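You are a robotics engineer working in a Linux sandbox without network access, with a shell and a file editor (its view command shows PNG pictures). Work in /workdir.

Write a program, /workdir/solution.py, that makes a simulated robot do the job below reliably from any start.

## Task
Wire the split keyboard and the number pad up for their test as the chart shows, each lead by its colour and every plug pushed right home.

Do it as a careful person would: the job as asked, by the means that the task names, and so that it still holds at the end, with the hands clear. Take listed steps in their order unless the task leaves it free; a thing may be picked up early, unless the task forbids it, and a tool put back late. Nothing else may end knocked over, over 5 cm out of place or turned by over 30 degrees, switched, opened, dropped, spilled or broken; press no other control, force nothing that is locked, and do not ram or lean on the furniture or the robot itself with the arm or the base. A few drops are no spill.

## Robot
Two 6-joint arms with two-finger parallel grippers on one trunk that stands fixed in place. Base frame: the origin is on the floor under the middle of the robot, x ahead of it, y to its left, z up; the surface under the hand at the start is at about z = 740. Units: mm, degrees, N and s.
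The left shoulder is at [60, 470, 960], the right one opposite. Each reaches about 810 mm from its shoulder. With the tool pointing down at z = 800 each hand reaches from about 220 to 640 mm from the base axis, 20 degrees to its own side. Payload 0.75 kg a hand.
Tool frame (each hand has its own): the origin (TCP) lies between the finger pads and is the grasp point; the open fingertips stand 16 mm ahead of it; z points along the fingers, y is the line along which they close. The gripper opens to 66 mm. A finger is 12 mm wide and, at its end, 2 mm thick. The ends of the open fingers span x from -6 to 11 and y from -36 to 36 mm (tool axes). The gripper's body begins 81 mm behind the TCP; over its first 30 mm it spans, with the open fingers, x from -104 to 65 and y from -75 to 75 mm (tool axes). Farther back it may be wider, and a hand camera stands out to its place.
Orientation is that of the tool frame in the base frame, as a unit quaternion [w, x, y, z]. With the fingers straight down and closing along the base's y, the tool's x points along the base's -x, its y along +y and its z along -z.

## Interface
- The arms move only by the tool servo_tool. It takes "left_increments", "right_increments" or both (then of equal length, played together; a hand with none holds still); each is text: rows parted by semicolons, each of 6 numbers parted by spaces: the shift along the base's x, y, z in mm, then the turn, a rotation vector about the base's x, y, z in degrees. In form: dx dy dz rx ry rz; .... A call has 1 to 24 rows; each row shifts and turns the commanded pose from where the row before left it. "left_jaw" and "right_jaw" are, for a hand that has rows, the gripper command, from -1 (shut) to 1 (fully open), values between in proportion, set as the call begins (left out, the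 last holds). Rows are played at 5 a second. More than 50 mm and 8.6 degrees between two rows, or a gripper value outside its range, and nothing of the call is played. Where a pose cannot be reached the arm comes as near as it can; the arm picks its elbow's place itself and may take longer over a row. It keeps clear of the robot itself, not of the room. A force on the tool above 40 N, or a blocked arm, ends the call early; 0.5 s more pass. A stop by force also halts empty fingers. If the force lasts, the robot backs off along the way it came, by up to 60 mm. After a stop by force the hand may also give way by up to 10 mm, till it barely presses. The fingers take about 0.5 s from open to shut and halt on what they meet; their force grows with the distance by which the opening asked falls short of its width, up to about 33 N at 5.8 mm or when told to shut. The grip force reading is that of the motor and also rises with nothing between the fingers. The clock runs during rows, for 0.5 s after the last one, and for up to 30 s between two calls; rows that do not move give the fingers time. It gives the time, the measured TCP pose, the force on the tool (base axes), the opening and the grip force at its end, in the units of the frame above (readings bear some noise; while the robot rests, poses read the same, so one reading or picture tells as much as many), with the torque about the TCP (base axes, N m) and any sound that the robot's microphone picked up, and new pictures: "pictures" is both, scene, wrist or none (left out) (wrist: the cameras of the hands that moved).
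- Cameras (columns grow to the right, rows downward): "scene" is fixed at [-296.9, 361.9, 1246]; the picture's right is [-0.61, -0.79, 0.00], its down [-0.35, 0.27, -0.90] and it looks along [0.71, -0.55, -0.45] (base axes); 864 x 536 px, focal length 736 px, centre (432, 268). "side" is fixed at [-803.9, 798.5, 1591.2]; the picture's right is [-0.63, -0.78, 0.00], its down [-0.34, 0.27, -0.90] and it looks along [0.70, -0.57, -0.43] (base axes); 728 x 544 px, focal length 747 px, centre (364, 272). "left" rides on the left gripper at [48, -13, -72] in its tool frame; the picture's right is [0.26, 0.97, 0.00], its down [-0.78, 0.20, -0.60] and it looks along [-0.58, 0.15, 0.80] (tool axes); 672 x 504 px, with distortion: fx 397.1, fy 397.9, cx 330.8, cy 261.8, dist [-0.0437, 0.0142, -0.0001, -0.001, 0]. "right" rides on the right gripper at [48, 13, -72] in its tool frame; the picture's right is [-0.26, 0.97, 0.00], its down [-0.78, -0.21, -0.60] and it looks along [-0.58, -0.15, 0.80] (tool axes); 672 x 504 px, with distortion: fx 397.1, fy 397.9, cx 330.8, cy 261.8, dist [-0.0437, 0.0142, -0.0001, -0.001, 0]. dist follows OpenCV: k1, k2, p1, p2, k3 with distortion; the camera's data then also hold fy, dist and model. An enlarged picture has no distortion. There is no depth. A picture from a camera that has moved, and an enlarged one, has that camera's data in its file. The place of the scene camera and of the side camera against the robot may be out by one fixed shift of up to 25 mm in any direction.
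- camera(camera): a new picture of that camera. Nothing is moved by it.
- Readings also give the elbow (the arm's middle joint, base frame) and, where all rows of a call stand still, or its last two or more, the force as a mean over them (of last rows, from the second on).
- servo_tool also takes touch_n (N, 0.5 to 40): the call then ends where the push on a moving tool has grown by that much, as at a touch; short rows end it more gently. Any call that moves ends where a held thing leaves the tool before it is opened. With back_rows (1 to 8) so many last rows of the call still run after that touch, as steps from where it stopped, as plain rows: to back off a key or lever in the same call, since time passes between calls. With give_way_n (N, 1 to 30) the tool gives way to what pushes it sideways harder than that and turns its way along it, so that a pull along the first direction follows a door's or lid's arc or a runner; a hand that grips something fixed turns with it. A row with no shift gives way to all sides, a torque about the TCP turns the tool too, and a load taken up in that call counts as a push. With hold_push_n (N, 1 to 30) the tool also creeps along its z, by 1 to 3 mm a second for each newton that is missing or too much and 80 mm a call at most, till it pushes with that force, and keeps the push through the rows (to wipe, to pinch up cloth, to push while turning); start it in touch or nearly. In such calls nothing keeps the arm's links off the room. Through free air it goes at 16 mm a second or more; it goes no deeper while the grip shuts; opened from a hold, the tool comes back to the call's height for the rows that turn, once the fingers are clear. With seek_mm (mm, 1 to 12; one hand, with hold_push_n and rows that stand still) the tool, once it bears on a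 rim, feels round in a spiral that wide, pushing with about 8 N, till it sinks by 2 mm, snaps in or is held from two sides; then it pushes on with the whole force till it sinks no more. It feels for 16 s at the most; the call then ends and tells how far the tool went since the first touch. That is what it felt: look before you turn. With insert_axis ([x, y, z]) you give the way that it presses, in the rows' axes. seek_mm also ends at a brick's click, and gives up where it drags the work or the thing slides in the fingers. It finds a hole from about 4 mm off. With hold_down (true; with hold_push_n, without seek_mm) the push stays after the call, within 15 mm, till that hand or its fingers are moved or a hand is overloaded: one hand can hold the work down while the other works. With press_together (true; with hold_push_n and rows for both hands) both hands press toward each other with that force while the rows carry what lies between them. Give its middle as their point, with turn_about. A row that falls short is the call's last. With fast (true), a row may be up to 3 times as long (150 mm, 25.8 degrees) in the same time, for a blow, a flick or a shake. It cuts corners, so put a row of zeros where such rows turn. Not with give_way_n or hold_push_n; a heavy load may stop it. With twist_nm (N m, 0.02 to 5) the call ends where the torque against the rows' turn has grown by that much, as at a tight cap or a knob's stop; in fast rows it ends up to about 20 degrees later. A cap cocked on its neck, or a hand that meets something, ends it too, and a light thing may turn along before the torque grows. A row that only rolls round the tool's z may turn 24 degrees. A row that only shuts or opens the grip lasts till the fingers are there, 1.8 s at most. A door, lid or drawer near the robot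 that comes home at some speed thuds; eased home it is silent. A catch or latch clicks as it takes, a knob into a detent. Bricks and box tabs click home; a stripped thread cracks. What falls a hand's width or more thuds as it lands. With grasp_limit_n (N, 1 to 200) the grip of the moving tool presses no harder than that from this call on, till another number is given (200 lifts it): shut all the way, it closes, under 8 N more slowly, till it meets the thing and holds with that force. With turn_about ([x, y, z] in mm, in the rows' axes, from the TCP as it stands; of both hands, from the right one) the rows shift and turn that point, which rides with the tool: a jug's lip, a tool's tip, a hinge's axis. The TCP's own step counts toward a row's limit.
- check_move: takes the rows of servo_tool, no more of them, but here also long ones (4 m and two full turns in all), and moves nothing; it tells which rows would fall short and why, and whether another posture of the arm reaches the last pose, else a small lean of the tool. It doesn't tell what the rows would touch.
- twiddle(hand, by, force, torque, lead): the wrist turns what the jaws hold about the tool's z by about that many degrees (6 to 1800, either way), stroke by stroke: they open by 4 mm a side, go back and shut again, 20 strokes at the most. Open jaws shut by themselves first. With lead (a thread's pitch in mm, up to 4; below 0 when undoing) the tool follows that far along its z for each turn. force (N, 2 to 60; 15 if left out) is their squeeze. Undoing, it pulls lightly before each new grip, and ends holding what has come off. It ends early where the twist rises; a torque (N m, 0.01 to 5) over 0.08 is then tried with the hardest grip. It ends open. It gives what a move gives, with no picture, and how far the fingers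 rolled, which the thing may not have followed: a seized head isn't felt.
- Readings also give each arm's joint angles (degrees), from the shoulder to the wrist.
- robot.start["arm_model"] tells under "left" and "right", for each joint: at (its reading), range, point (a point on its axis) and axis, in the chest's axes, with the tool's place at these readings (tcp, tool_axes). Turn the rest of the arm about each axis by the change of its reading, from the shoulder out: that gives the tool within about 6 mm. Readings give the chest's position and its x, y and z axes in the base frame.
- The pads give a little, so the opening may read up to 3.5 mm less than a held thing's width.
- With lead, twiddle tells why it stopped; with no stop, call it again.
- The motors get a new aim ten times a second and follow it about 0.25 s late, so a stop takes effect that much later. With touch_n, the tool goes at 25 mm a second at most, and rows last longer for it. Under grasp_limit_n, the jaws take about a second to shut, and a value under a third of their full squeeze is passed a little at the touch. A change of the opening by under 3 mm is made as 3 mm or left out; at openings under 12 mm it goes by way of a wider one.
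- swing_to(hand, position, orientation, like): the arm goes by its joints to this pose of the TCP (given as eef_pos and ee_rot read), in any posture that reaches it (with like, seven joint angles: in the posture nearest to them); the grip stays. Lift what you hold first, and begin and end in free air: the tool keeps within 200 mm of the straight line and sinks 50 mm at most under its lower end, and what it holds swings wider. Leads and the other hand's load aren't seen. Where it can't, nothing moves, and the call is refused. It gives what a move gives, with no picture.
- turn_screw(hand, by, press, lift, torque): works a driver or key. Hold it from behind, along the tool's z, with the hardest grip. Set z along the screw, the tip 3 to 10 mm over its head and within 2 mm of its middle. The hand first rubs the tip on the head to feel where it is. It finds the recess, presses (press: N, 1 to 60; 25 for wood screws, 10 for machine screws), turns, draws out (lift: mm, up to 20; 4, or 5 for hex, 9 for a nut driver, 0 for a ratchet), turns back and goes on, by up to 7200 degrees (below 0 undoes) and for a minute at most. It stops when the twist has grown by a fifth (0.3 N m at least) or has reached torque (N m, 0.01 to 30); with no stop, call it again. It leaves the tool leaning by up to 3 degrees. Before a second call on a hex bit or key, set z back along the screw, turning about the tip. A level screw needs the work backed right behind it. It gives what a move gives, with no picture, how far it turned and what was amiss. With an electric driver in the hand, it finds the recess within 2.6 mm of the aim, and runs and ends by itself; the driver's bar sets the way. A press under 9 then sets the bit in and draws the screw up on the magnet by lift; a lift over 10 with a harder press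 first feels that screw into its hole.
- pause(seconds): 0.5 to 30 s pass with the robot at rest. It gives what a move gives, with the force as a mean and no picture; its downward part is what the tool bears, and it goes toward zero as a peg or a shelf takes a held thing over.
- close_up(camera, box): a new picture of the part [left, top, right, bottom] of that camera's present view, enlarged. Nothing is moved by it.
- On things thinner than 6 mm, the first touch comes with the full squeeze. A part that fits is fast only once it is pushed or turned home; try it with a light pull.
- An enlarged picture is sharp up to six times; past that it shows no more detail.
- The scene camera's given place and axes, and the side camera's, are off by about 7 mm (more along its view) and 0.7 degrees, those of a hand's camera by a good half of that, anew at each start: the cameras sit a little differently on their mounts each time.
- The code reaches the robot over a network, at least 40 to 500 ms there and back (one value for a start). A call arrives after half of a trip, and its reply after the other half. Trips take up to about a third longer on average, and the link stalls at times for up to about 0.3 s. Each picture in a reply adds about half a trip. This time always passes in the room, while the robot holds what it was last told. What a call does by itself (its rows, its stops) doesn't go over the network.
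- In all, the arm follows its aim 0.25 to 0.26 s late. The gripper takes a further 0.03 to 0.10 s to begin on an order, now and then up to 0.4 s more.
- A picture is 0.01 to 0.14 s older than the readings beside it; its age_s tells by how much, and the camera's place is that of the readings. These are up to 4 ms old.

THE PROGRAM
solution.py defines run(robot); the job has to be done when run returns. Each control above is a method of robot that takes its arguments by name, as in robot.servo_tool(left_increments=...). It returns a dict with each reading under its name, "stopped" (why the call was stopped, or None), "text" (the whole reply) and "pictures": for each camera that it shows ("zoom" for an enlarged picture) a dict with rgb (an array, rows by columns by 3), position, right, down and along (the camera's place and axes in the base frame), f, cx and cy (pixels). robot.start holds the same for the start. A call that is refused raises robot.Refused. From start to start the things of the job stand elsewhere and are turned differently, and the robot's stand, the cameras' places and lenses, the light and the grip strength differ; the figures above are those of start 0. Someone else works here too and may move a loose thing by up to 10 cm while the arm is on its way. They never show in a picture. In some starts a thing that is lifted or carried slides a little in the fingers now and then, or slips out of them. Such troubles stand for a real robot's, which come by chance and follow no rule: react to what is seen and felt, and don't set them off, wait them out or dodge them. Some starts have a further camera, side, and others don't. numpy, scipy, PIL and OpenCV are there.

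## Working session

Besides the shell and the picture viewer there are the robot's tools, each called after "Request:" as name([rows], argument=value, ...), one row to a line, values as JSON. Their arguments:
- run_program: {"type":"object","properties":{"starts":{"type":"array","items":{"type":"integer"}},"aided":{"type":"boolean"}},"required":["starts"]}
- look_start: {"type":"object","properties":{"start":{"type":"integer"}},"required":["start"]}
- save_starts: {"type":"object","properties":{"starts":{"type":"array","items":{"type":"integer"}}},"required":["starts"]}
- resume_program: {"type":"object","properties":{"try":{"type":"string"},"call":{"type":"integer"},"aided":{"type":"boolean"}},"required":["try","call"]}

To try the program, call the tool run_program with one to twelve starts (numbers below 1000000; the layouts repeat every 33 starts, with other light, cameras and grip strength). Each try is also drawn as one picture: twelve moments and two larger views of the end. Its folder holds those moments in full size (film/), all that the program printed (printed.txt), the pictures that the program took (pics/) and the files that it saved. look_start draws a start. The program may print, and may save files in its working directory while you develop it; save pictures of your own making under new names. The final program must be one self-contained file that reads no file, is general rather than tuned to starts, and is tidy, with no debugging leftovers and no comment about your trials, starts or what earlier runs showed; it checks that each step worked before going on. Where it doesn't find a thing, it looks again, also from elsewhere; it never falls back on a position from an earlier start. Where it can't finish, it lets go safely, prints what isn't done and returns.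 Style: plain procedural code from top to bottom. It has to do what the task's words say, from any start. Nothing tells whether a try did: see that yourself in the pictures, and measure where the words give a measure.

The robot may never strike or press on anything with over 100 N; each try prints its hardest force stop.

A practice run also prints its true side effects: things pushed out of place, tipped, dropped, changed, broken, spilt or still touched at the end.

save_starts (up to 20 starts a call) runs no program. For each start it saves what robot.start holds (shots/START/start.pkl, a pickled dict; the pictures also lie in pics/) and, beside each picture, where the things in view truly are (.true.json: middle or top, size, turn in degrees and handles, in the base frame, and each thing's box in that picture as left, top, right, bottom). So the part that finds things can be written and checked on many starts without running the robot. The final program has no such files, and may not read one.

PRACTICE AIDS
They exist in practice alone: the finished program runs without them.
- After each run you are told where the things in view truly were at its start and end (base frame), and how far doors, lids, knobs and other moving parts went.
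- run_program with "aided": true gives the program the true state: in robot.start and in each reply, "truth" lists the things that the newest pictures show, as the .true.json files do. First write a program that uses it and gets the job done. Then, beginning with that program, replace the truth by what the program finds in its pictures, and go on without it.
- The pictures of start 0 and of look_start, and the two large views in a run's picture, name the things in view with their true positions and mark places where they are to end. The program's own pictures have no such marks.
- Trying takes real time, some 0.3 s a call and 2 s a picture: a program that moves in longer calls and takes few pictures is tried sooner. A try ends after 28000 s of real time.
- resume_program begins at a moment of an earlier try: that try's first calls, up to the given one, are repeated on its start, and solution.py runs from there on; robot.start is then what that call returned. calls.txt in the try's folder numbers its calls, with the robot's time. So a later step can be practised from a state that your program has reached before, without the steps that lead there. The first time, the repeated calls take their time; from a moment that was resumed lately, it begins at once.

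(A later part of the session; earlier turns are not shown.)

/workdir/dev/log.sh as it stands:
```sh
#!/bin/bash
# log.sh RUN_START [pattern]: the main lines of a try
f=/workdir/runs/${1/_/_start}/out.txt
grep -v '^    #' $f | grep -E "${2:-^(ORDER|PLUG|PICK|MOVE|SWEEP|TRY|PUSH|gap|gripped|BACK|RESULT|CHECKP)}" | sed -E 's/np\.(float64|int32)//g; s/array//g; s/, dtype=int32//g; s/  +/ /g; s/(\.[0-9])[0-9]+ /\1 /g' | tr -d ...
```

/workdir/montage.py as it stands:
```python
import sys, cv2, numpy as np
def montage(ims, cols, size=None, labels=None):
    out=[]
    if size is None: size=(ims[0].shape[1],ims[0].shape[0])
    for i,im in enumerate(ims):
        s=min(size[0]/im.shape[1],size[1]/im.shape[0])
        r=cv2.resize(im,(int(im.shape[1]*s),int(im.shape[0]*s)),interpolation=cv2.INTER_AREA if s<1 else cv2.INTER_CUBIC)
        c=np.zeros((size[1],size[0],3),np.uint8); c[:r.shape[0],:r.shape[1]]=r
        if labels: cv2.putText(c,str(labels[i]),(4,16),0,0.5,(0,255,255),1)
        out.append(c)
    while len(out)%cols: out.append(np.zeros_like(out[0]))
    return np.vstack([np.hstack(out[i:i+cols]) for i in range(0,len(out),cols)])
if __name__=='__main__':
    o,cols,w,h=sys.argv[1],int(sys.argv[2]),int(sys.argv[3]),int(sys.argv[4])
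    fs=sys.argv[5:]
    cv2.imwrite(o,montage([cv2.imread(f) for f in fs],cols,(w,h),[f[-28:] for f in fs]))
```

```bash
cd /workdir; f=runs/018_start19/out.txt; awk '/^CHECKPOINT 489/,/^CHECKPOINT 636/' $f | sed -E 's/np\.(float64|int32)//g; s/array//g; s/, dtype=int32//g; s/  +/ /g; s/(\.[0-9])[0-9]+ /\1 /g' | grep -v 'fit' | cut -c1-150 | sed -n '4,16p;52,82p'; echo; awk '/^CHECKPOINT 322/,/^CHECKPOINT 390/' $f | grep -E '^(face|feel|push|ready|held|again)' | sed -E 's/  +/ /g'; grep -E '^(pushed|socket)' $f | cut -c1-110; grep -c . $f; grep -i -E 'stopped|force' $f | cut -c1-200
```

```text
 #493 r 13 at [ 278.2 -464.2 1006.5] aim [-5.1 -4.2 -5.01] F [6. 2. 2.] w 65.8 t619/520
 #494 l 5 at [374.4 290.4 880.3] aim [ 1.8 4.0 -3.63] F [-8. 2. -1.] w 65.6 t620/520
down on yellow [382.9 288.1 744.32] 130 []
 #496 l 6 at [ 276.3 229.8 1001.6] aim [-3.3 2.4 2.36] F [ 1. 1. -4.] w 65.6 t622/522
overview -10 460 [[(0.71, (337), (91))]]
 #498 l 7 at [330.3 93.2 881. ] aim [-3.1 3.0 -4.49] F [-1. 1. 3.] w 65.6 t625/524
down on yellow [337. 91. 744.45] 55 [(0.87, ([ 9, 13]))]
PLUG yellow narrow usb [346.8 117.2 744.5 0.4 4.5 82.6 ] number pad room 121.42
 #501 l 8 at [ 279.9 328.5 1005.7] aim [-2.8 7.6 -4.94] F [ 4. -4. 2.] w 65.6 t628/526
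PICK right {'behind': 17.0, 'tilt': 20.0, 'lean': 0.0, 'turned': 0.0, 'width': 15.0, 'opening': 28.0, 'aside': 0.0, 'squeeze': 0.5}
 #502 r 17 at [344. 75.5 771.8] aim [-3.1 1.4 4.01] F [-3. -5. 3.] w 44.9 t632/528
 #504 r 18 at [ 285.8 -471.9 1007.5] aim [-6.1 -3.8 1.02] F [ 4. 1. -2.] w 44.9 t636/530
 #505 l 8 at [340.2 109.1 876.1] aim [-2. 1.6 -3.32] F [-3. 2. 1.] w 65.6 t638/531
PLUG yellow narrow usb [383.1 36.8 745.7 0.6 2.6 70.61] number pad room 90.86
 #537 l 10 at [ 278.2 330.6 1004.1] aim [-2.2 6.7 -4.58] F [ 5. -4. 1.] w 65.6 t690/569
PICK right {'behind': 17.0, 'tilt': 20.0, 'lean': 0.0, 'turned': 0.0, 'width': 15.0, 'opening': 28.0, 'aside': 0.0, 'squeeze': 0.0}
 #538 r 16 at [369.4 2.9 781.8] aim [-3.8 -1.7 0.12] F [0. 2. 3.] w 44.7 t694/570
 #540 r 2 at [386.4 23.8 772.1] aim [-4.0 3.1 4.91] F [ -8. -10. 2.] w 27.7 t696/572
 #541 r 2 at [386.9 24.7 771.4] aim [-7.2 3.7 14.79] F [ 7. 8. -4.] w 27.7 t697/572
 #542 r 7 at [383.3 24.6 756.3] aim [-8.4 1.3 -0.76] F [-0. -2. 7.] w 27.7 t699/573
down [ 0.5 -0.6 -1.1 -0.0 -0.3 0.47]
 #543 r 2 at [383.1 24.6 756.4] aim [-1.9 2.4 13.82] F [ 0. 2. -2.] w 27.9 t700/574
 #544 r 4 at [383. 24.3 756.5] aim [-1.8 2.7 13.72] F [ 3. 4. -1.] w 13.9 t701/575
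gripped 13.9 True [-13.4 0.5 20.2 -1.2 20.5 0.64]
 #545 r 5 at [383.6 23. 820.5] aim [-3.7 7.2 22.94] F [-0. 0. -6.] w 13.9 t703/577
held [-13.9 -0. 19.8 -3.1 20.7 0.64] 0.87
 #547 r 14 at [413.9 -58.2 815.5] aim [-1.2 4.0 5.04] F [-6. -8. 1.] w 13.9 t707/583
 #548 r 2 at [422. -57.1 797.6] aim [-0.1 2.1 4.09] F [-8. -8. 2.] w 13.9 t708/584
held [-13.8 0.0 19.8 -3.1 20.5 0.89] 0.94
face [472.2 -47.8 783.8 -0.9 -0.9 -0.19] 1 0 0.17
 #551 r 6 at [381.3 -56.7 824.3] aim [-5.5 2.5 12.45] F [ 6. 10. -3.] w 13.9 t710/588
 #552 r 14 at [396.4 -11.1 771.7] aim [-3.8 -1.0 0.9 ] F [1. 1. 4.] w 13.9 t714/593
 #553 r 3 at [396.4 -12.7 765.1] aim [-5.6 0.6 0.32] F [2. 2. 2.] w 13.9 t715/594
 #554 r 3 at [395.3 -12.9 759.7] aim [-0.3 -1.5 1.29] F [-2. -3. 3.] w 13.9 t716/595
 #555 r 2 at [395.6 -12.5 756.6] aim [-0.6 -1.8 -0.53] F [-3. -1. 6.] w 13.9 t717/596
 #556 r 2 at [396.6 -11.6 756.2] aim [ 1.4 1.1 -0.94] F [-10. -12. 13.] w 13.9 t718/597
put -6 [-2.0 2.3 0.79]
 #557 r 2 at [396.8 -11.2 756.4] aim [-2.6 4.3 16.79] F [ 6. 9. -5.] w 13.9 t719/599
 #558 r 2 at [396.9 -11.4 756.4] aim [-3.4 4.2 9.72] F [-2. -2. 1.] w 13.9 t720/599
 #559 r 2 at [395.9 -11.5 756.3] aim [-2.4 4.3 9.82] F [-4. -4. 1.] w 26.9 t721/600
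 #560 r 6 at [391.8 -31.4 828.2] aim [-2.7 0.2 15.57] F [ 6. 6. -4.] w 26.9 t723/601
 #561 r 15 at [403.5 -44.3 860.6] aim [-6.5 -0.5 -0.71] F [0. 1. 3.] w 66.0 t727/603
survey number pad [474.0 -47.3 782.5 -1.1 -1.7 -0.14] 0.89
 #563 r 4 at [452.2 -47.4 792.4] aim [-1.3 0.7 7.05] F [-8. -9. 3.] w 43.9 t729/605

again right half LINK [ 1.83 0.29 0.31 1.18 -0.58 0.14] 6 6
held [-14.57 0.29 19.26 -0.11 21.78 0.64] 0.90
held [-14.73 0.36 19.47 -0.59 21.68 0.82] 0.91
face [466.39 218.2 774.4 -0.6 0.12 -0.9 ] 1 1 w 0.00
held [-14.7 0.31 19.42 -0.4 21.68 0.69] 0.92
face [466.25 218.09 774.1 -0.6 0.12 -0.9 ] 1 1 w 0.00
ready [-2.13 -0.98 -1.25]
feel 0 -3.92 [-0.95 -3.71] [-13.5 7. 7.8]
feel 1 -4.12 [-0.92 -3.74] [-0.3 -7.3 -7.3]
feel 2 -4.15 [-0.82 -3.72] [ 0.9 -7.7 -8.6]
feel 3 -4.12 [ 0.42 -2.04] [ 2.3 -9. -6. ]
feel 4 -4.22 [ 0.93 -1.6 ] [-0.6 -5.5 -7.8]
feel 5 -3.35 [0.29 1.15] [-5.6 -1.6 -4.7]
feel 6 -0.63 [-2.92 4.19] [ 2.1 -8.6 -6. ]
feel 7 0.75 [-3.32 4.36] [-10.1 2.4 1.5]
feel 8 2.60 [-3.72 5.03] [-7.8 -1.2 7.8]
feel 9 2.74 [-3.76 4.68] [-9.7 -1.4 5.7]
feel 10 3.19 [-3.63 4.41] [-15.2 3. 7. ]
push 4 [ 5.12 -4.36 -0.64] False [-17.7 6.4 5.8]
push 12 [ 9.57 -2.67 0.5 ] False [-3.9 -8.9 -6.6]
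push 12 [ 9.57 -2.71 0.31] False [-19.3 4. 2.6]
push 20 [10.4 -2.52 -0.02] False [-27.9 3.4 4.4]
push 28 [10.87 -2.24 -0.08] False [-33.5 2.6 -0.7]
push 36 [25.43 2.63 6.91] True [-32.8 1.9 -0.9]
push 36 [25.17 2.29 5.18] True [-0.3 0.8 1.3]
again right half LINK [ 6.96 -0.03 -3.94 -1.14 0.7 0.34] 4 6
pushed right half 3.81 [ 3.81 -1.01 -6.01]
socket right half LINK left 20 [463.1  215.1  769.87  -1.77   0.71  -1.04] 7 [array([0.  , 0.01])]
pushed left half 4.71 [ 4.71 -2.62 -5.42]
socket left half LINK left 20 [467.4   77.58 775.73  -1.26   1.98  -0.3 ] 8 [array([0.02, 0.  ])]
socket left half USB left 20 [468.53  77.22 772.14  -2.19   2.54  -0.94] 10 [array([0.02, 0.  ])]
pushed number pad 3.60 [ 3.6   4.37 -3.69]
socket number pad USB right 20 [471.43 -47.63 784.42  -0.75  -0.62  -0.28] 7 [array([ 0.  , -0.02])]
socket tester PAD right 20 [ 472.8  -229.66  783.48   -0.85   -1.62    0.32] 34 [array([0.06, 0.05])]
socket tester KEYS right 20 [ 472.97 -229.56  782.27   -0.92   -1.15    0.5 ] 35 [array([-0.04,  0.01])]
socket tester MIC right 20 [ 472.14 -229.54  781.2    -1.26   -1.14    0.33] 36 [array([ 0.02, -0.04])]
socket tester POWER right 20 [ 471.31 -229.69  780.03   -1.29   -0.74    0.43] 32 [array([-0.01,  0.02])]
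socket microphone OUT right 20 [ 470.77 -396.44  780.75   -1.08   -0.14    0.55] 17 [array([-0.01,  0.08])]
socket supply OUT right 20 [ 469.46 -495.5   780.07   -0.91    0.21    0.56] 15 [array([-0.01,  0.14])]
pushed number pad -2.63 [-2.63  2.84 -1.67]
pushed number pad -2.79 [-2.79  4.78 -4.13]
pushed number pad -3.22 [-3.22  3.89 -4.91]
pushed number pad -3.07 [-3.07  6.3  -2.7 ]
pushed number pad -3.06 [-3.06  2.53 -5.45]
pushed number pad -3.12 [-3.12  5.04 -3.18]
pushed number pad -2.80 [-2.8   5.79 -4.09]
pushed number pad -2.88 [-2.88  6.05 -3.76]
pushed number pad -2.88 [-2.88  4.56 -3.79]
1381
    #202 r 5 at [ 436.6 -251.2  791.4] aim [0. 0. 0.] F [1. 0. 1.] w 13.40  stopped in row 5 (right hand): the force on the tool passed its limit at 40 N (the reading t243/212
    #384 l 5 at [455.9 185.2 791.7] aim [0. 0. 0.] F [-0.  1.  1.] w 9.50  stopped in row 3 (left hand): the force on the tool passed its limit at 40 N (the readings t476/406
    #888 l 6 at [454.2 184.  781.1] aim [0. 0. 0.] F [-1.  0.  2.] w 8.20  stopped in row 5 (left hand): the force on the tool passed its limit at 40 N (the readings t1134/1022
    #902 l 6 at [461.  184.5 784.3] aim [0. 0. 0.] F [-0.  0.  2.] w 9.50  stopped in row 6 (left hand): the force on the tool passed its limit at 40 N (the readings t1154/1041
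    #917 l 6 at [451.8 183.7 781.5] aim [0. 0. 0.] F [-0.  1.  2.] w 8.30  stopped in row 5 (left hand): the force on the tool passed its limit at 40 N (the readings t1174/1060
    #932 l 6 at [453.8 184.5 781.4] aim [0. 0. 0.] F [-0.  0.  2.] w 8.30  stopped in row 5 (left hand): the force on the tool passed its limit at 40 N (the readings t1195/1080
```

```bash
cd /workdir; awk '/^CHECKPOINT 322/,/^CHECKPOINT 390/' runs/018_start19/out.txt | grep -n -B3 '^face' | cut -c1-60; python dev/view.py 018_19:503,549,550,324,364,365 3 520
```

```text
45-    #357 l 17 at [397.4 181.8 800.1] aim [ 6.88 -1.42 -6.
46-    #358 l 2 at [405.8 183.1 782.8] aim [ 8.3  -1.86 -6.4
47-held [-14.73   0.36  19.47  -0.59  21.68   0.82] 0.91
48:face [466.39 218.2  774.4   -0.6    0.12  -0.9 ] 1 1 w 0.
49-    #361 l 3 at [417.9 183.7 786.7] aim [ 7.61 -0.99 -6.1
50-held [-14.7    0.31  19.42  -0.4   21.68   0.69] 0.92
51:face [466.25 218.09 774.1   -0.6    0.12  -0.9 ] 1 1 w 0.Traceback (most recent call last):
  File "/workdir/dev/view.py", line 37, in <module>
    v=load(run,int(n.rstrip('p'))); ims.append(overlay(v,[] if n.endswith('p') else ms)); lab.append(a.split(':')[0]+' '+n)
  File "/workdir/dev/view.py", line 6, in load
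    m=pickle.load(open(f'/workdir/runs/{run}/v/{n:04d}.pkl','rb')); rgb=cv2.imread(f'/workdir/runs/{run}/v/{n:04d}.png')[:,:,::-1].copy()
                  ~~~~^^^^^^^^^^^^^^^^^^^^^^^^^^^^^^^^^^^^^^^^^^^
FileNotFoundError: [Errno 2] No such file or directory: '/workdir/runs/018_start19/v/0324.pkl'
```

View /workdir/tmp/m.png

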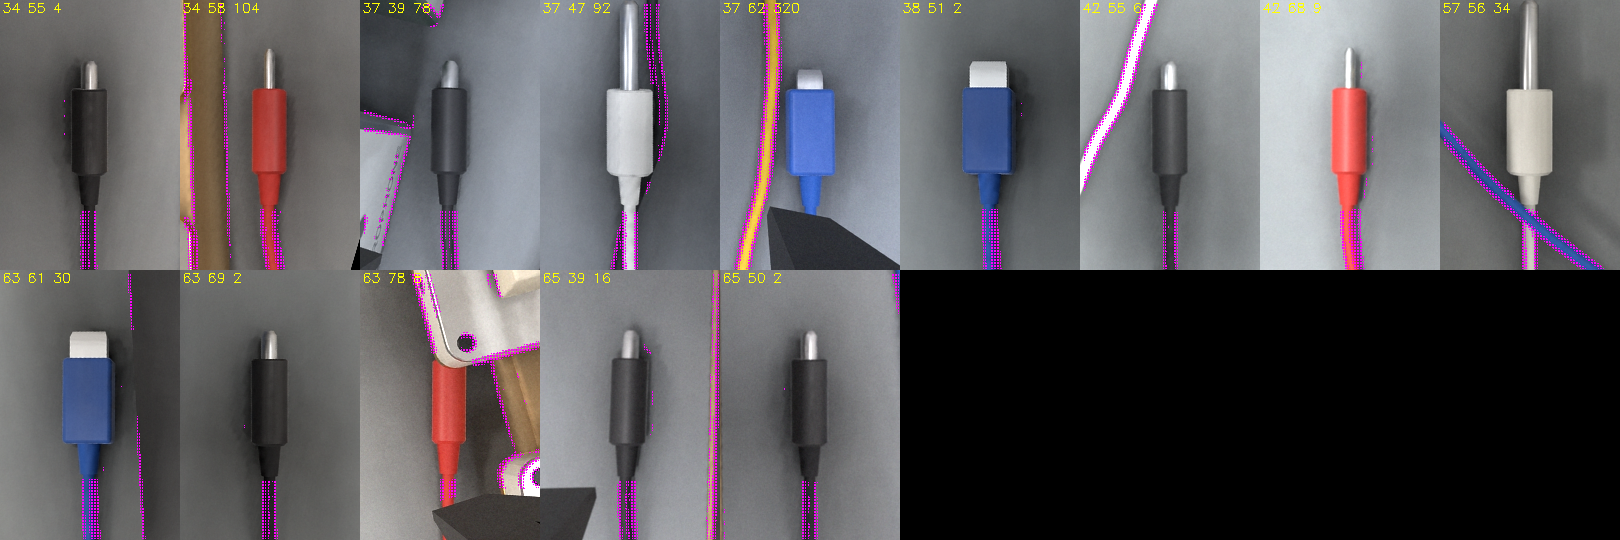

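```bash
cd /workdir; ls runs/018_start19/v | grep png | tr -d '.png' | awk '($1>=320&&$1<=330)||($1>=355&&$1<=365)||($1>=386&&$1<=392)||($1>=490&&$1<=504)||($1>=546&&$1<=551)' | tr '\n' ' '; rm tmp/m.png; python dev/view.py 018_19:503,549,550,326,362,363 3 520
```

```text
0321 0322 0325 0326 0328 0329 0356 0359 0360 0362 0363 0389 0390 0392 0491 0492 0495 0497 0499 0500 0503 0546 0549 0550 
```

View /workdir/tmp/m.png

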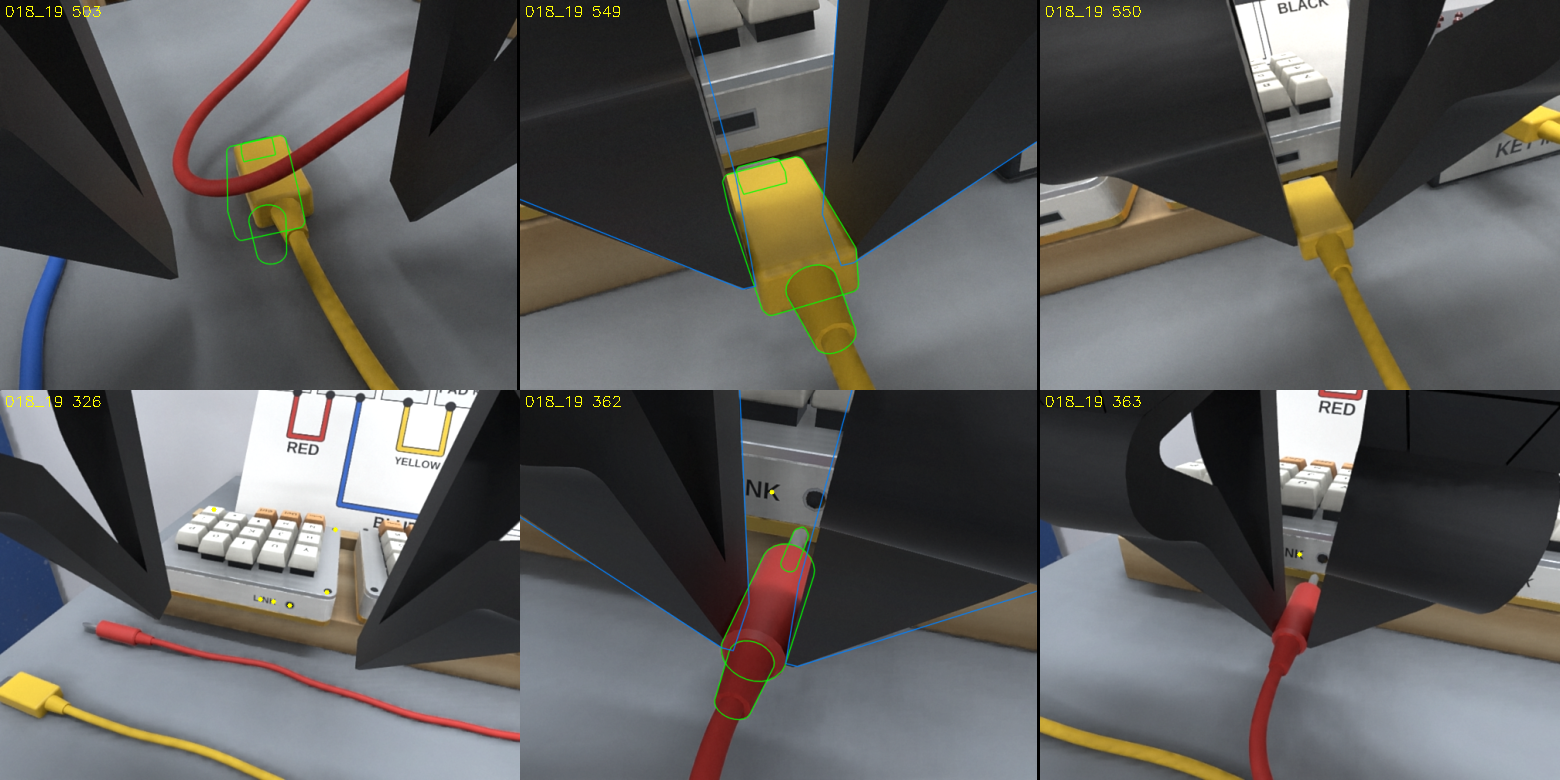

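```bash
cd /workdir; for s in 0 4 30; do echo == $s; dev/log.sh 018_$s '^(pushed|socket (r|l|n)|ORDER|CHECKP|TRY|PUSH|SWEEP|face|again right)' 95 | awk '/^CHECKP/{n++} n<=10' | sed -E 's/^face \[[^]]*\]/f/; s/^CHECKPOINT/\n@/' | tr '\n' ';' | sed 's/;;/\n/g; s/;pushed/\npushed/g'; echo; done
```

```text
== 0
pushed right half 0.9 [ 0.9 -3.9 -4.62];socket right half LINK left 20 [457.1 165.1 781.5 1.8 -3.0 -1.08] 7 [([ 0.02, -0.01])]
pushed left half -1.9 [-1.9 -1.5 -4.27];socket left half LINK left 20 [473.8 23.1 780.7 0.9 -2.1 -1.27] 8 [([0.02, 0. ])];socket left half USB left 20 [477.9 23.6 779.1 -1.3 -2.3 -1.27] 10 [([0., 0.])]
pushed number pad 0.4 [ 0.4 1.9 -6. ];socket number pad USB right 20 [ 471.0 -107.8 781.4 -2.1 1.9 -7.15] 7 [([ 0.05, -0.04])];ORDER [black, red, blue, white, yellow] [[3.5 0. 0. 0. 0.08]
@ 105 black supply;f 1 1 w 0.00;f 2 2 wc 0.00;TRY power supply 0 home True [11.9 1.7 0.07]
@ 145 black tester;f 9 9 wwwwwwwww 0.12;f 10 9 wwwwwwwww 0.04;TRY power tester 0 home True [10.8 1.5 0.9 ]
@ 184 red right half;again right half LINK [-0.0 -0.3 -0.7 0.1 -0.5 -0.42] 6 6;f 1 1 w 0.00;f 2 2 wm 0.08;TRY small jack right half 0 home True [13.7 0.2 0.93];again right half LINK [ 1.1 2.1 0.9 -0.0 0.7 0.48] 5 6
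@ 241 red left half;f 1 1 s 0.00;f 2 2 ms 0.00;TRY small jack left half 0 home True [12.9 1.0 0.02]
@ 306 blue tester;f 5 5 wwwcc 0.01;f 5 5 wwwcc 0.02;TRY wide usb tester 0 home True [10.2 0.9 0.08]
@ 346 blue left half;f 2 2 wm 0.01;f 2 2 wm 0.01;TRY narrow usb left half 0 home False [ 1.8 -0.0 -1.45];f 0 0 0.01
pushed left half -1.7 [-1.7 -1.9 -3.47];f 2 2 wm 0.01;f 2 2 wm 0.01;TRY narrow usb left half 0 home True [ 4.8 -0.3 1.74]
@ 456 white microphone;f 4 4 wwwc 0.04;f 2 2 ww 0.02;TRY large jack microphone 0 home True [31.5 2.1 -0.24]
@ 522 white tester;f 4 3 wwc 0.07;f 4 3 wwc 0.11;TRY large jack tester 0 home True [30.7 3.0 1.7 ]
@ 661 yellow tester;f 8 6 wwwwww 0.15;f 10 7 wwwwwww 0.12;TRY wide usb tester 0 home True [9.8 1.0 0.5 ]
@ 731 yellow number pad;f 1 0 0.50
pushed number pad -2.3 [-2.3 1.8 -5.15];f 1 1 s 0.00;f 2 1 s 0.01;TRY narrow usb number pad 0 home False [ 3.4 1.3 -0.56];f 1 1 s 0.01;TRY narrow usb number pad 1 home False [ 4.0 0.7 -0.29];f 1 1 s 0.00;TRY narrow usb number pad 2 home False [ 3.8 1.2 -0.5 ]
pushed number pad -2.3 [-2.3 5.9 -4.77];f 1 0 0.47
pushed number pad -2.8 [-2.8 3.2 -6.35];
== 4
pushed right half 7.8 [ 7.8 -3.1 -4.89];socket right half LINK left 20 [518.7 163.2 772.5 -4.6 0.1 -0.41] 7 [([-0. , 0.01])]
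pushed left half 5.5 [ 5.5 -3.6 -1.03];socket left half LINK left 20 [515.4 12.4 778.5 -3.4 0.8 0.36] 8 [([0.02, 0.01])];socket left half USB right 20 [520.4 20.0 781. -0.3 -0.0 1.15] 8 [([ 0.02, -0.02])]
pushed number pad -0.7 [-0.7 4.7 -2.78];socket number pad USB right 20 [ 523.9 -104.2 779.0 -3.4 2.1 -3.72] 7 [([ 0.02, -0.01])];ORDER [white, blue, black, red, yellow] [[1.6 3.1 0. 0. 0. ]
@ 195 white tester;f 5 5 wwwwc 0.04;f 4 4 wwwm 0.12;TRY large jack tester 0 home False [25.1 -0.4 4.48];f 6 5 wwwww 0.29;TRY large jack tester 1 home True [30.9 -0.7 1.34]
@ 281 white microphone;f 4 3 wwm 0.10;f 4 4 wwwm 0.14;TRY large jack microphone 0 home True [28.7 -0.2 2.45]
@ 321 blue left half;f 5 4 mmss 0.24;f 3 3 mms 0.03;TRY narrow usb left half 0 home True [ 7.5 0.2 -0.81]
@ 370 blue tester;f 7 5 wwwcc 0.04;f 11 7 wwwwwcc 0.07;TRY wide usb tester 0 home True [ 9.5 -0.3 -0.09]
@ 434 black tester;f 11 8 wwwwwwww 0.12;f 12 9 wwwwwwwwm 0.08;TRY power tester 0 home True [10.3 -0.6 0.13]
@ 496 black supply;f 2 2 ww 0.01;f 4 4 wwmc 0.27;TRY power supply 0 home True [ 9.8 -0.3 0.1 ]
@ 651 red right half;again right half LINK [ 3.4 1.4 -0.8 1.1 -0.9 -0.03] 5 6;f 1 1 m 0.00;f 1 1 w 0.00;TRY small jack right half 0 home False [ 6.6 -1.0 1.92];f 0 0 0.00;again right half LINK [-0. 6.7 2.8 0. 0. 0. ] 0 6
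@ 788 red left half;f 2 2 ms 0.02;f 1 1 s 0.00;TRY small jack left half 0 home True [16.6 1.5 0.42]
@ 848 yellow tester;f 11 9 wwwwwwwwm 0.63;f 13 9 wwwwwwwwm 0.35;TRY wide usb tester 0 home True [ 9.7 -1.0 -0.01]
@ 885 yellow number pad;f 1 0 0.18
pushed number pad -1.6 [-1.6 2.6 -4.26];f 2 1 m 0.00;f 2 1 m 0.00;TRY narrow usb number pad 0 home True [ 5.2 -0.1 0.48];
== 30
pushed right half 2.2 [ 2.2 0.3 -5.81];socket right half LINK left 20 [406.4 235.6 769.7 -2.3 -2.0 -0.15] 7 [([0. , 0.01])]
pushed left half 19.2 [19.2 -0.7 -3.62];socket left half LINK left 20 [420.6 81.2 778.1 -1.5 0.5 -0.61] 8 [([0.02, 0. ])];socket left half USB left 20 [417.5 81.3 775.3 -3.0 1.0 -0.95] 10 [([0.02, 0.01])]
pushed number pad 0.8 [ 0.8 3.3 -2.52];socket number pad USB right 20 [434.3 -56.0 763.2 -0.5 -1.6 -5.05] 7 [([-0., 0.])];ORDER [white, black, red, yellow, blue] [[0.4 0. 0. 0. 0. ]
@ 162 white tester;f 6 6 wwwwmc 0.36;f 6 5 wwwwm 0.91;TRY large jack tester 0 home True [31.7 1.9 2. ]
@ 201 white microphone;f 5 5 wwwwm 0.07;f 4 4 wwwm 0.17;TRY large jack microphone 0 home True [36.5 3.4 2.52]
@ 246 black supply;f 3 3 wwm 0.06;f 3 3 wwc 0.02;TRY power supply 0 home False [9.5 1.8 0.24];f 5 5 wwwmc 0.08;TRY power supply 1 home True [12.1 1.1 -0.59]
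@ 295 black tester;f 11 8 wwwwwwwm 0.10;f 10 7 wwwwwww 0.05;TRY power tester 0 home True [11.4 0.9 0.29]
@ 351 red right half;again right half LINK [ 2.7 0.3 -1.0 0.6 -0.6 -0.1 ] 6 6;f 1 1 w 0.00;f 1 1 w 0.00;TRY small jack right half 0 home False [21.0 -2.4 12.72]
pushed right half -0.7 [-0.7 -2.0 -5.39];again right half LINK [-0.2 -2.8 -3.2 -0.6 0.1 2.09] 6 6;f 1 1 w 0.00;f 1 1 w 0.00;TRY small jack right half 0 home False [16.7 -3. 3.84]
pushed right half -0.2 [-0.2 -1.5 -5.32];again right half LINK [-2.3 -1.2 -3.0 -0.1 0.1 0.07] 6 6;f 1 1 w 0.00;f 1 1 w 0.00;TRY small jack right half 0 home True [17.2 -2.4 5.39];again right half LINK [-0.2 -0.6 -2.9 0.1 0.3 -0.1 ] 5 6;PUSH AGAIN 2.4 False
@ 584 red left half;f 1 1 s 0.00;f 3 2 ss 0.01;TRY small jack left half 0 home True [14.7 -1.9 1.04]
@ 630 yellow tester;f 14 9 wwwwwwwmc 0.60;f 14 9 wwwwwwwwm 0.16;TRY wide usb tester 0 home True [11.3 0.3 0.35]
@ 667 yellow number pad;f 3 2 wm 0.08;f 2 2 ms 0.01;TRY narrow usb number pad 0 home False [-8.2 2.5 1.78];f 1 0 0.01
pushed number pad 0.3 [ 0.3 2.5 -3.6 ];f 3 2 ms 0.05;f 3 1 m 0.00;TRY narrow usb number pad 0 home False [-30.9 8.4 1.14];f 2 1 m 0.00;TRY narrow usb number pad 1 home False [-24.1 7.7 20.3 ];f 2 0 0.00
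pushed number pad 16.3 [16.3 0.5 -4.14];socket number pad USB right 20 [416.6 -70.5 777.0 0.4 2.7 -3.58] 7 [([ 0.02, -0.02])];f 2 1 m 0.00;f 2 1 m 0.00;TRY narrow usb number pad 0 home True [7.1 3.0 0.73]
@ 874 blue left half;SWEEP left -25 1 room 177.0 length 54.19;f 1 1 w 0.00;f 1 1 w 0.00;TRY narrow usb left half 0 home False [ 6.7 -4.4 0.88];f 0 0 0.00
pushed left half 0.2 [ 0.2 -0.6 -3.93];f 1 1 w 0.00;f 1 1 w 0.00;TRY narrow usb left half 0 home False [ 5.5 -2.4 0.2 ];f 1 1 w 0.00;TRY narrow usb left half 1 home True [ 8.7 -0.8 0.28]
@ 1015 blue tester;SWEEP right -32 1 room 219.8 length 54.80;f 8 7 wwwwwmc 0.05;f 11 7 wwwwwmc 0.04;TRY wide usb tester 0 home True [10.5 0.6 -0.02];
```

```bash
cd /workdir; for s in 0 30 4; do grep -B12 -m1 '^pushed right' runs/018_start$s/out.txt | cut -c1-120 | sed -E 's/  +/ /g' | tail -8; done; python - <<'E'
import cv2,glob
from montage import montage
ims=[];lab=[]
for s in (30,4):
    fs=sorted(glob.glob(f'runs/018_start{s}/film/*')); print(len(fs),fs[-3:])
E
ls runs/018_start30; awk '/^CHECKPOINT 651/,/^CHECKPOINT 788/' runs/018_start4/out.txt | grep -A32 -m1 '^ready' | cut -c1-130 | sed -E 's/  +/ /g' | grep -v '^ #' 
```

```text
 #12 r 7 at [ 280. -469.2 1006.4] aim [ 3.75 -1.37 0.96] F [ 1. 1. -4.] w 65.90 t16/16
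 #13 l 9 at [384.3 164. 846.8] aim [ 1.39 0.07 -10.56] F [ 1. -2. 4.] w 65.90 t19/17
survey right half [451.31 166.09 780.28 1.59 -2.94 -3.76] 0.91
 #15 l 4 at [429.1 170.8 790.9] aim [ 7.1 -3.97 -5.23] F [-5. 6. 3.] w 44.00 t21/19
 #16 l 4 at [438.2 166.8 789.8] aim [10.49 -2.42 -2.88] F [-11. 7. 2.] w 44.00 t22/20
 #17 l 6 at [443.7 163.3 791.7] aim [24.45 9.37 1.03] F [-15. 3. 3.] w 44.00 t24/21
 #18 l 2 at [443.7 162.1 789. ] aim [28.74 11.47 3.15] F [-19. 7. 3.] w 44.00 t25/22
pushed right half 0.93 [ 0.93 -3.99 -4.62]
tester [ 412.84 -231. 778.02 2.9 0.95 -3.13] 0.85
 #24 r 7 at [ 281.6 -465.9 999.1] aim [ 3.87 -2.45 -2.06] F [-5. 1. -4.] w 65.90 t54/49
 #25 l 7 at [327.5 225.4 846.4] aim [ 1.64 -1.54 -10.77] F [-0. -1. 3.] w 65.90 t57/50
survey right half [399.71 233.89 776.26 -0.89 -0.81 1.94] 0.90
 #27 l 4 at [377. 237. 787.2] aim [ 7.31 -4.55 -7.16] F [-4. 2. 4.] w 44.10 t60/53
 #28 l 4 at [390.9 234.5 787.7] aim [ 6.64 -3.27 -6.41] F [-5. 4. 2.] w 44.10 t62/54
 #29 l 6 at [393.4 234.2 783.8] aim [23.28 1.19 2. ] F [-16. 4. 4.] w 44.10 t64/55
pushed right half 2.23 [ 2.23 0.31 -5.81]
 #13 l 9 at [436.1 176.7 843.1] aim [ 1.18 -4.01 -7.71] F [ 2. -1. 4.] w 66.00 t21/17
survey right half [508.92 158.03 778.65 -0.27 1.21 9.17] 0.55
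 #15 l 4 at [484.3 159.8 788.5] aim [ 8.34 -4.85 -1.95] F [-8. 6. 3.] w 44.00 t23/19
 #16 l 4 at [498.4 158.5 790.1] aim [ 8.51 -4.15 -1.39] F [-8. 7. 2.] w 44.00 t24/20
 #17 l 7 at [504.1 156.4 790.1] aim [24.47 9.58 4.72] F [-17. 7. 3.] w 44.00 t27/21
 #18 l 3 at [507.4 155.4 788.7] aim [27.7 11.55 6.59] F [-20. 6. 4.] w 44.00 t28/22
 #19 l 2 at [508.2 154.9 787.1] aim [30.55 11.57 8.39] F [-21. 6. 3.] w 44.00 t29/23
pushed right half 7.82 [ 7.82 -3.13 -4.89]
12 ['runs/018_start30/film/09_1419s.png', 'runs/018_start30/film/10_1940s.png', 'runs/018_start30/film/11_2098s.png']
12 ['runs/018_start4/film/09_1047s.png', 'runs/018_start4/film/10_1291s.png', 'runs/018_start4/film/11_1545s.png']
calls.txt
cp_0162_white_tester.pkl
cp_0201_white_microphone.pkl
cp_0246_black_supply.pkl
cp_0295_black_tester.pkl
cp_0351_red_right_half.pkl
cp_0584_red_left_half.pkl
cp_0630_yellow_tester.pkl
cp_0667_yellow_number_pad.pkl
cp_0874_blue_left_half.pkl
cp_1015_blue_tester.pkl
cp_1084_white_tester.pkl
cp_1087_white_microphone.pkl
cp_1090_black_supply.pkl
cp_1093_black_tester.pkl
cp_1096_red_right_half.pkl
cp_1154_red_left_half.pkl
cp_1157_yellow_tester.pkl
cp_1161_yellow_number_pad.pkl
cp_1164_blue_left_half.pkl
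cp_1168_blue_tester.pkl
cp_1172_white_tester.pkl
cp_1175_white_microphone.pkl
cp_1178_black_supply.pkl
cp_1181_black_tester.pkl
cp_1184_red_right_half.pkl
cp_1194_red_left_half.pkl
cp_1197_yellow_tester.pkl
cp_1201_yellow_number_pad.pkl
cp_1204_blue_left_half.pkl
cp_1208_blue_tester.pkl
film
film.png
marks.pkl
out.txt
pics
printed.txt
solution.py
v
ready [-2.37 -0.85 -1.42]
feel 0 -4.86 [-0.72 -4.26] [-16.3 10.2 5.5]
feel 1 -5.01 [-0.62 -4.2 ] [ 2.7 -9.1 -6.7]
feel 2 -5.28 [ 1.38 -2.76] [-0.9 -4.2 -5.9]
feel 3 -5.22 [ 1.64 -2.36] [-0.8 -5.6 -5. ]
feel 4 -5.20 [ 1.57 -2.27] [-3.5 -0.8 -6.8]
feel 5 -3.00 [-0.3 2.46] [-5.4 0.5 -6.7]
feel 6 -0.85 [-0.54 3.68] [-2.4 -4.6 -2.1]
feel 7 2.20 [-0.96 5.5 ] [-12.1 7.3 1.3]
feel 8 4.68 [-1.28 6.14] [-18.6 8.7 6.3]
push 4 [ 5.51 -1.47 2.06] False [-24.1 13. 10.4]
push 12 [ 6.05 -0.86 1.54] False [-14.4 -2.3 10.2]
push 20 [ 6.22 -0.51 1.59] False [-28.1 4.1 8.3]
push 28 [6.85 0.08 1.89] False [-35.5 6.2 7.1]
push 36 [ 6.65 -1.05 1.92] False [ 0.9 -2.1 2.3]
TRY small jack right half 0 home False [ 6.65 -1.05 1.92]
held [-16.18 0.06 19.52 -0.44 21.15 -0.44] 0.74
```

```bash
cd /workdir; ls runs/018_start4/v | grep png | tr -d '.png' | awk '($1>=10&&$1<=26)||($1>=651&&$1<=656)||($1>=700&&$1<=790)' | tr '\n' ' '; echo;  ls runs/018_start30/v | grep png | tr -d '.png' | awk '($1>=24&&$1<=36)||($1>=351&&$1<=356)||($1>=570&&$1<=586)' | tr '\n' ' '; awk '/^CHECKPOINT 651/,/^CHECKPOINT 788/' runs/018_start4/out.txt | grep -B6 -A8 -m1 '^TRY' | cut -c1-230 | sed -E 's/  +/ /g'; grep -h -E '^push ' runs/018_start*/out.txt | wc -l; python - <<'E'
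import re,glob
for f in sorted(glob.glob('runs/018_start*/out.txt')):
    L=open(f).read().split('\n'); first=None; out=[]
    for l in L:
        if l.startswith('ready'): first=None; last=None
        if l.startswith('push ') and 'True' in l and first is None: first=l.split()[1]
        if l.startswith('TRY'): out.append(l.split()[1][:3]+'.'+(l.split()[3] if l.split()[1]!='power' else l.split()[2])[:3]+':'+(first or 'X'))
    print(f[5:16],' '.join(out))
E
```

```text
0011 0014 0022 0023 0025 0651 0654 0655 0709 0710 0712 0728 0729 0731 0738 0741 0742 0744 0745 0765 0766 0775 0777 0779 0781 0782 0784 0786 0788 0790 
0026 0032 0033 0035 0351 0354 0355 0572 0573 0586  #760 l 6 at [491.5 134.9 790.2] aim [46.4 29.96 10.55] F [-28. 4. 8.] w 9.60 t1092/946
push 20 [ 6.22 -0.51 1.59] False [-28.1 4.1 8.3]
 #761 l 7 at [492.1 135.4 790.4] aim [61.95 43.4 17.65] F [-36. 6. 7.] w 9.60 t1094/948
push 28 [6.85 0.08 1.89] False [-35.5 6.2 7.1]
 #762 l 8 at [491.9 134.3 790.5] aim [0. 0. 0.] F [ 1. -2. 2.] w 9.60 stopped in row 3 (left hand): the arm was blocked; the commanded pose is now the measured t1095/950
push 36 [ 6.65 -1.05 1.92] False [ 0.9 -2.1 2.3]
TRY small jack right half 0 home False [ 6.65 -1.05 1.92]
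 #763 l 4 at [491.2 134.1 790.3] aim [-3.35 -7.54 9.29] F [10. -7. -5.] w 9.60 t1097/951
 #764 l 2 at [488.3 135.5 790.8] aim [-9.25 -8.65 6.2 ] F [14. -8. -7.] w 9.60 t1098/953
held [-16.18 0.06 19.52 -0.44 21.15 -0.44] 0.74
face [523.09 169.59 774.78 -3.52 -0.74 -0.4 ] 0 0 0.00
 #767 l 5 at [450.7 138.3 818. ] aim [-5.17 -8.23 13.99] F [ 12. -8. -12.] w 9.60 t1101/959
 #768 l 17 at [403.2 146.9 833.6] aim [0. 0. 0.] F [ 0. -0. 0.] w 0.00 stopped in row 9 (left hand): the held thing left the tool; the commanded pose is now the t1104/962
 #769 l 15 at [366.9 150.7 768.7] aim [ 0.51 3.64 -6.44] F [ 1. -1. 3.] w 0.00 t1107/964
put 9 [-3.1 -5.77 15.83]
307
018_start0/ pow.sup:28 pow.tes:20 sma.rig:20 sma.lef:12 wid.tes:20 nar.lef:X nar.lef:20 lar.mic:20 lar.tes:20 wid.tes:20 nar.num:X nar.num:X nar.num:X nar.lef:X nar.lef:X nar.lef:X nar.lef:X nar.lef:X nar.lef:X nar.lef:X nar.lef:X
018_start19 lar.mic:20 lar.tes:X lar.tes:20 pow.sup:20 pow.tes:20 sma.rig:36 sma.lef:20 wid.tes:20 wid.tes:20 nar.lef:12
018_start30 lar.tes:28 lar.mic:36 pow.sup:X pow.sup:20 pow.tes:12 sma.rig:X sma.rig:X sma.rig:28 sma.lef:12 wid.tes:20 nar.num:X nar.num:X nar.num:X nar.num:20 nar.lef:X nar.lef:X nar.lef:20 wid.tes:20
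018_start4/ lar.tes:X lar.tes:28 lar.mic:28 nar.lef:20 wid.tes:12 pow.tes:20 pow.sup:20 sma.rig:X sma.lef:12 wid.tes:20 nar.num:20
```

```bash
cd /workdir; python dev/view.py 018_4:22,23,654,766,775 018_30:32,355,573 4 400
```

```text
(no output)
```

View /workdir/tmp/m.png

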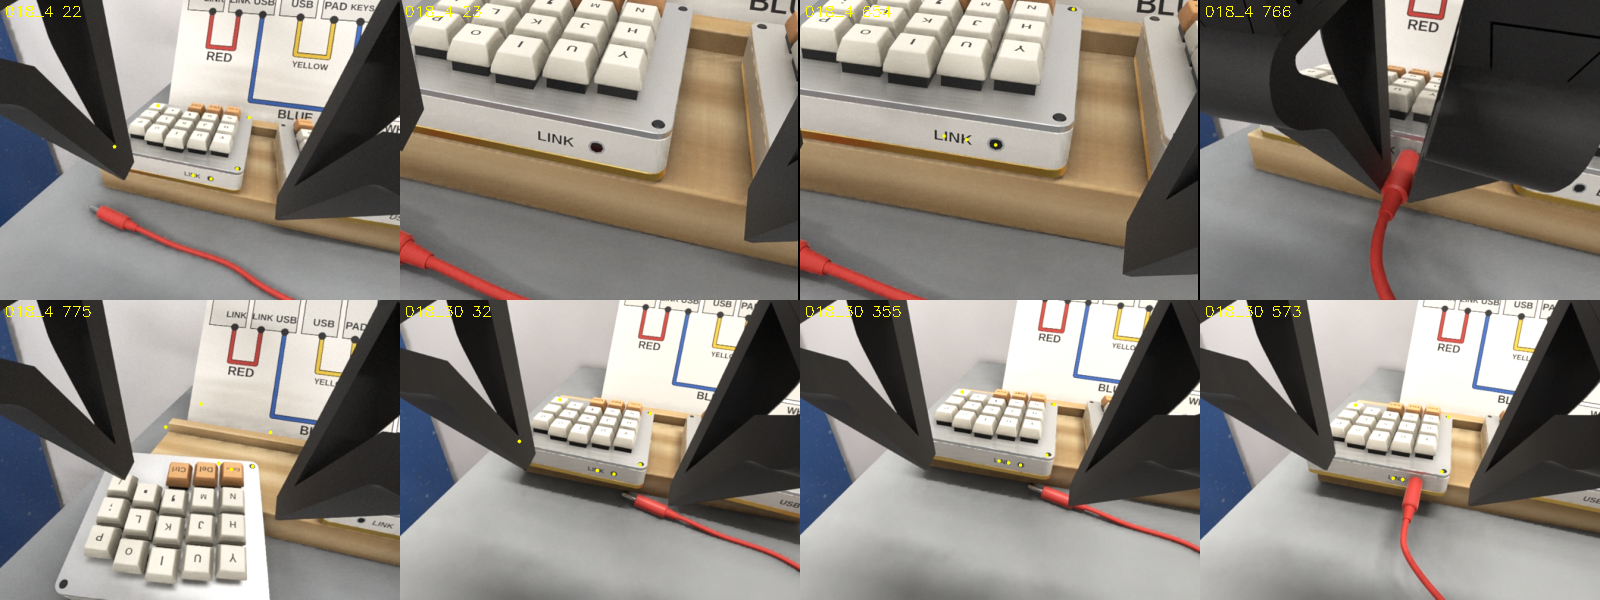

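```bash
cd /workdir; cat > dev/c2.py <<'E'
import re,glob,numpy as np
np.set_printoptions(precision=1,suppress=True,linewidth=200)
def vec(l): return np.array(re.search(r'\[([^\]]*)\]',l).group(1).split(),float)
for f in sorted(glob.glob('runs/01[358]_start*/out.txt')):
    L=open(f).read().split('\n'); S=[(l.split()[2],vec(l)) for l in L if l.startswith('socket tester')][:4]
    if len(S)<4: continue
    A=np.array([s[1] for s in S]); y=np.array([72,24,-24,-72])
    sx,sz=[np.degrees(np.polyfit(y,A[:,k],1)[0]) for k in (0,2)]
    line='%s yaw %.1f xslope %.1f | roll %.1f zslope %.1f | pitch %.1f near-survey:'%(f[5:16],A[:,5].mean(),sx,A[:,3].mean(),-sz,A[:,4].mean())
    cur=None
    for l in L:
        if l.startswith('CHECKPOINT'): cur={'white':2,'black':3,'yellow':0,'blue':1}.get(l.split()[2]) if l.endswith('tester') else None; last=None
        if l.startswith('face') and cur is not None: last=vec(l)
        if l.startswith('ready') and cur is not None and last is not None:
            d=last-A[cur]; m=d[:3]+np.cross(np.radians(d[3:]),[0,y[cur],0]); line+=' %s/p%.1f'%(m,A[cur][4]); cur=None
    print(line)
E
python dev/c2.py
```

```text
015_start0/ yaw -3.9 xslope -3.9 | roll 1.6 zslope 1.2 | pitch -0.5 near-survey:
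015_start19 yaw 0.3 xslope 0.7 | roll -1.1 zslope -1.5 | pitch -1.2 near-survey:
015_start2/ yaw -1.1 xslope -1.6 | roll 0.9 zslope 0.9 | pitch -0.3 near-survey:
015_start26 yaw 0.4 xslope 0.2 | roll 0.6 zslope 0.8 | pitch 1.0 near-survey:
018_start0/ yaw -3.9 xslope -3.8 | roll 1.6 zslope 1.3 | pitch -0.5 near-survey: [-1.   1.4 -0.7]/p-0.3 [-1.1  1.1 -0.6]/p-0.4 [-1.1  0.2 -1.1]/p-0.4 [-1.2  0.6 -1.6]/p-0.9
018_start19 yaw 0.4 xslope 0.6 | roll -1.1 zslope -1.4 | pitch -1.2 near-survey: [-1.1  2.2 -0.3]/p-1.1 [-0.8  1.9 -0.7]/p-0.7 [-0.9  1.  -0.8]/p-1.6 [-1.8  1.3 -0.9]/p-1.1
018_start30 yaw -3.8 xslope -4.7 | roll 3.0 zslope 3.6 | pitch 0.7 near-survey: [ 2.6 -3.5 -0.2]/p0.5 [ 1.7 -2.  -0.1]/p0.4 [ 2.6 -2.2  0.6]/p0.9 [ 1.8 -1.9  0.5]/p0.8
018_start4/ yaw 0.5 xslope 0.4 | roll -1.0 zslope -1.4 | pitch 0.2 near-survey: [ 1.8  1.2 -1.6]/p0.1 [ 1.1  1.2 -0.1]/p0.4 [ 0.4  1.2 -0.6]/p0.5 [ 0.5  1.  -0.5]/p-0.2
```

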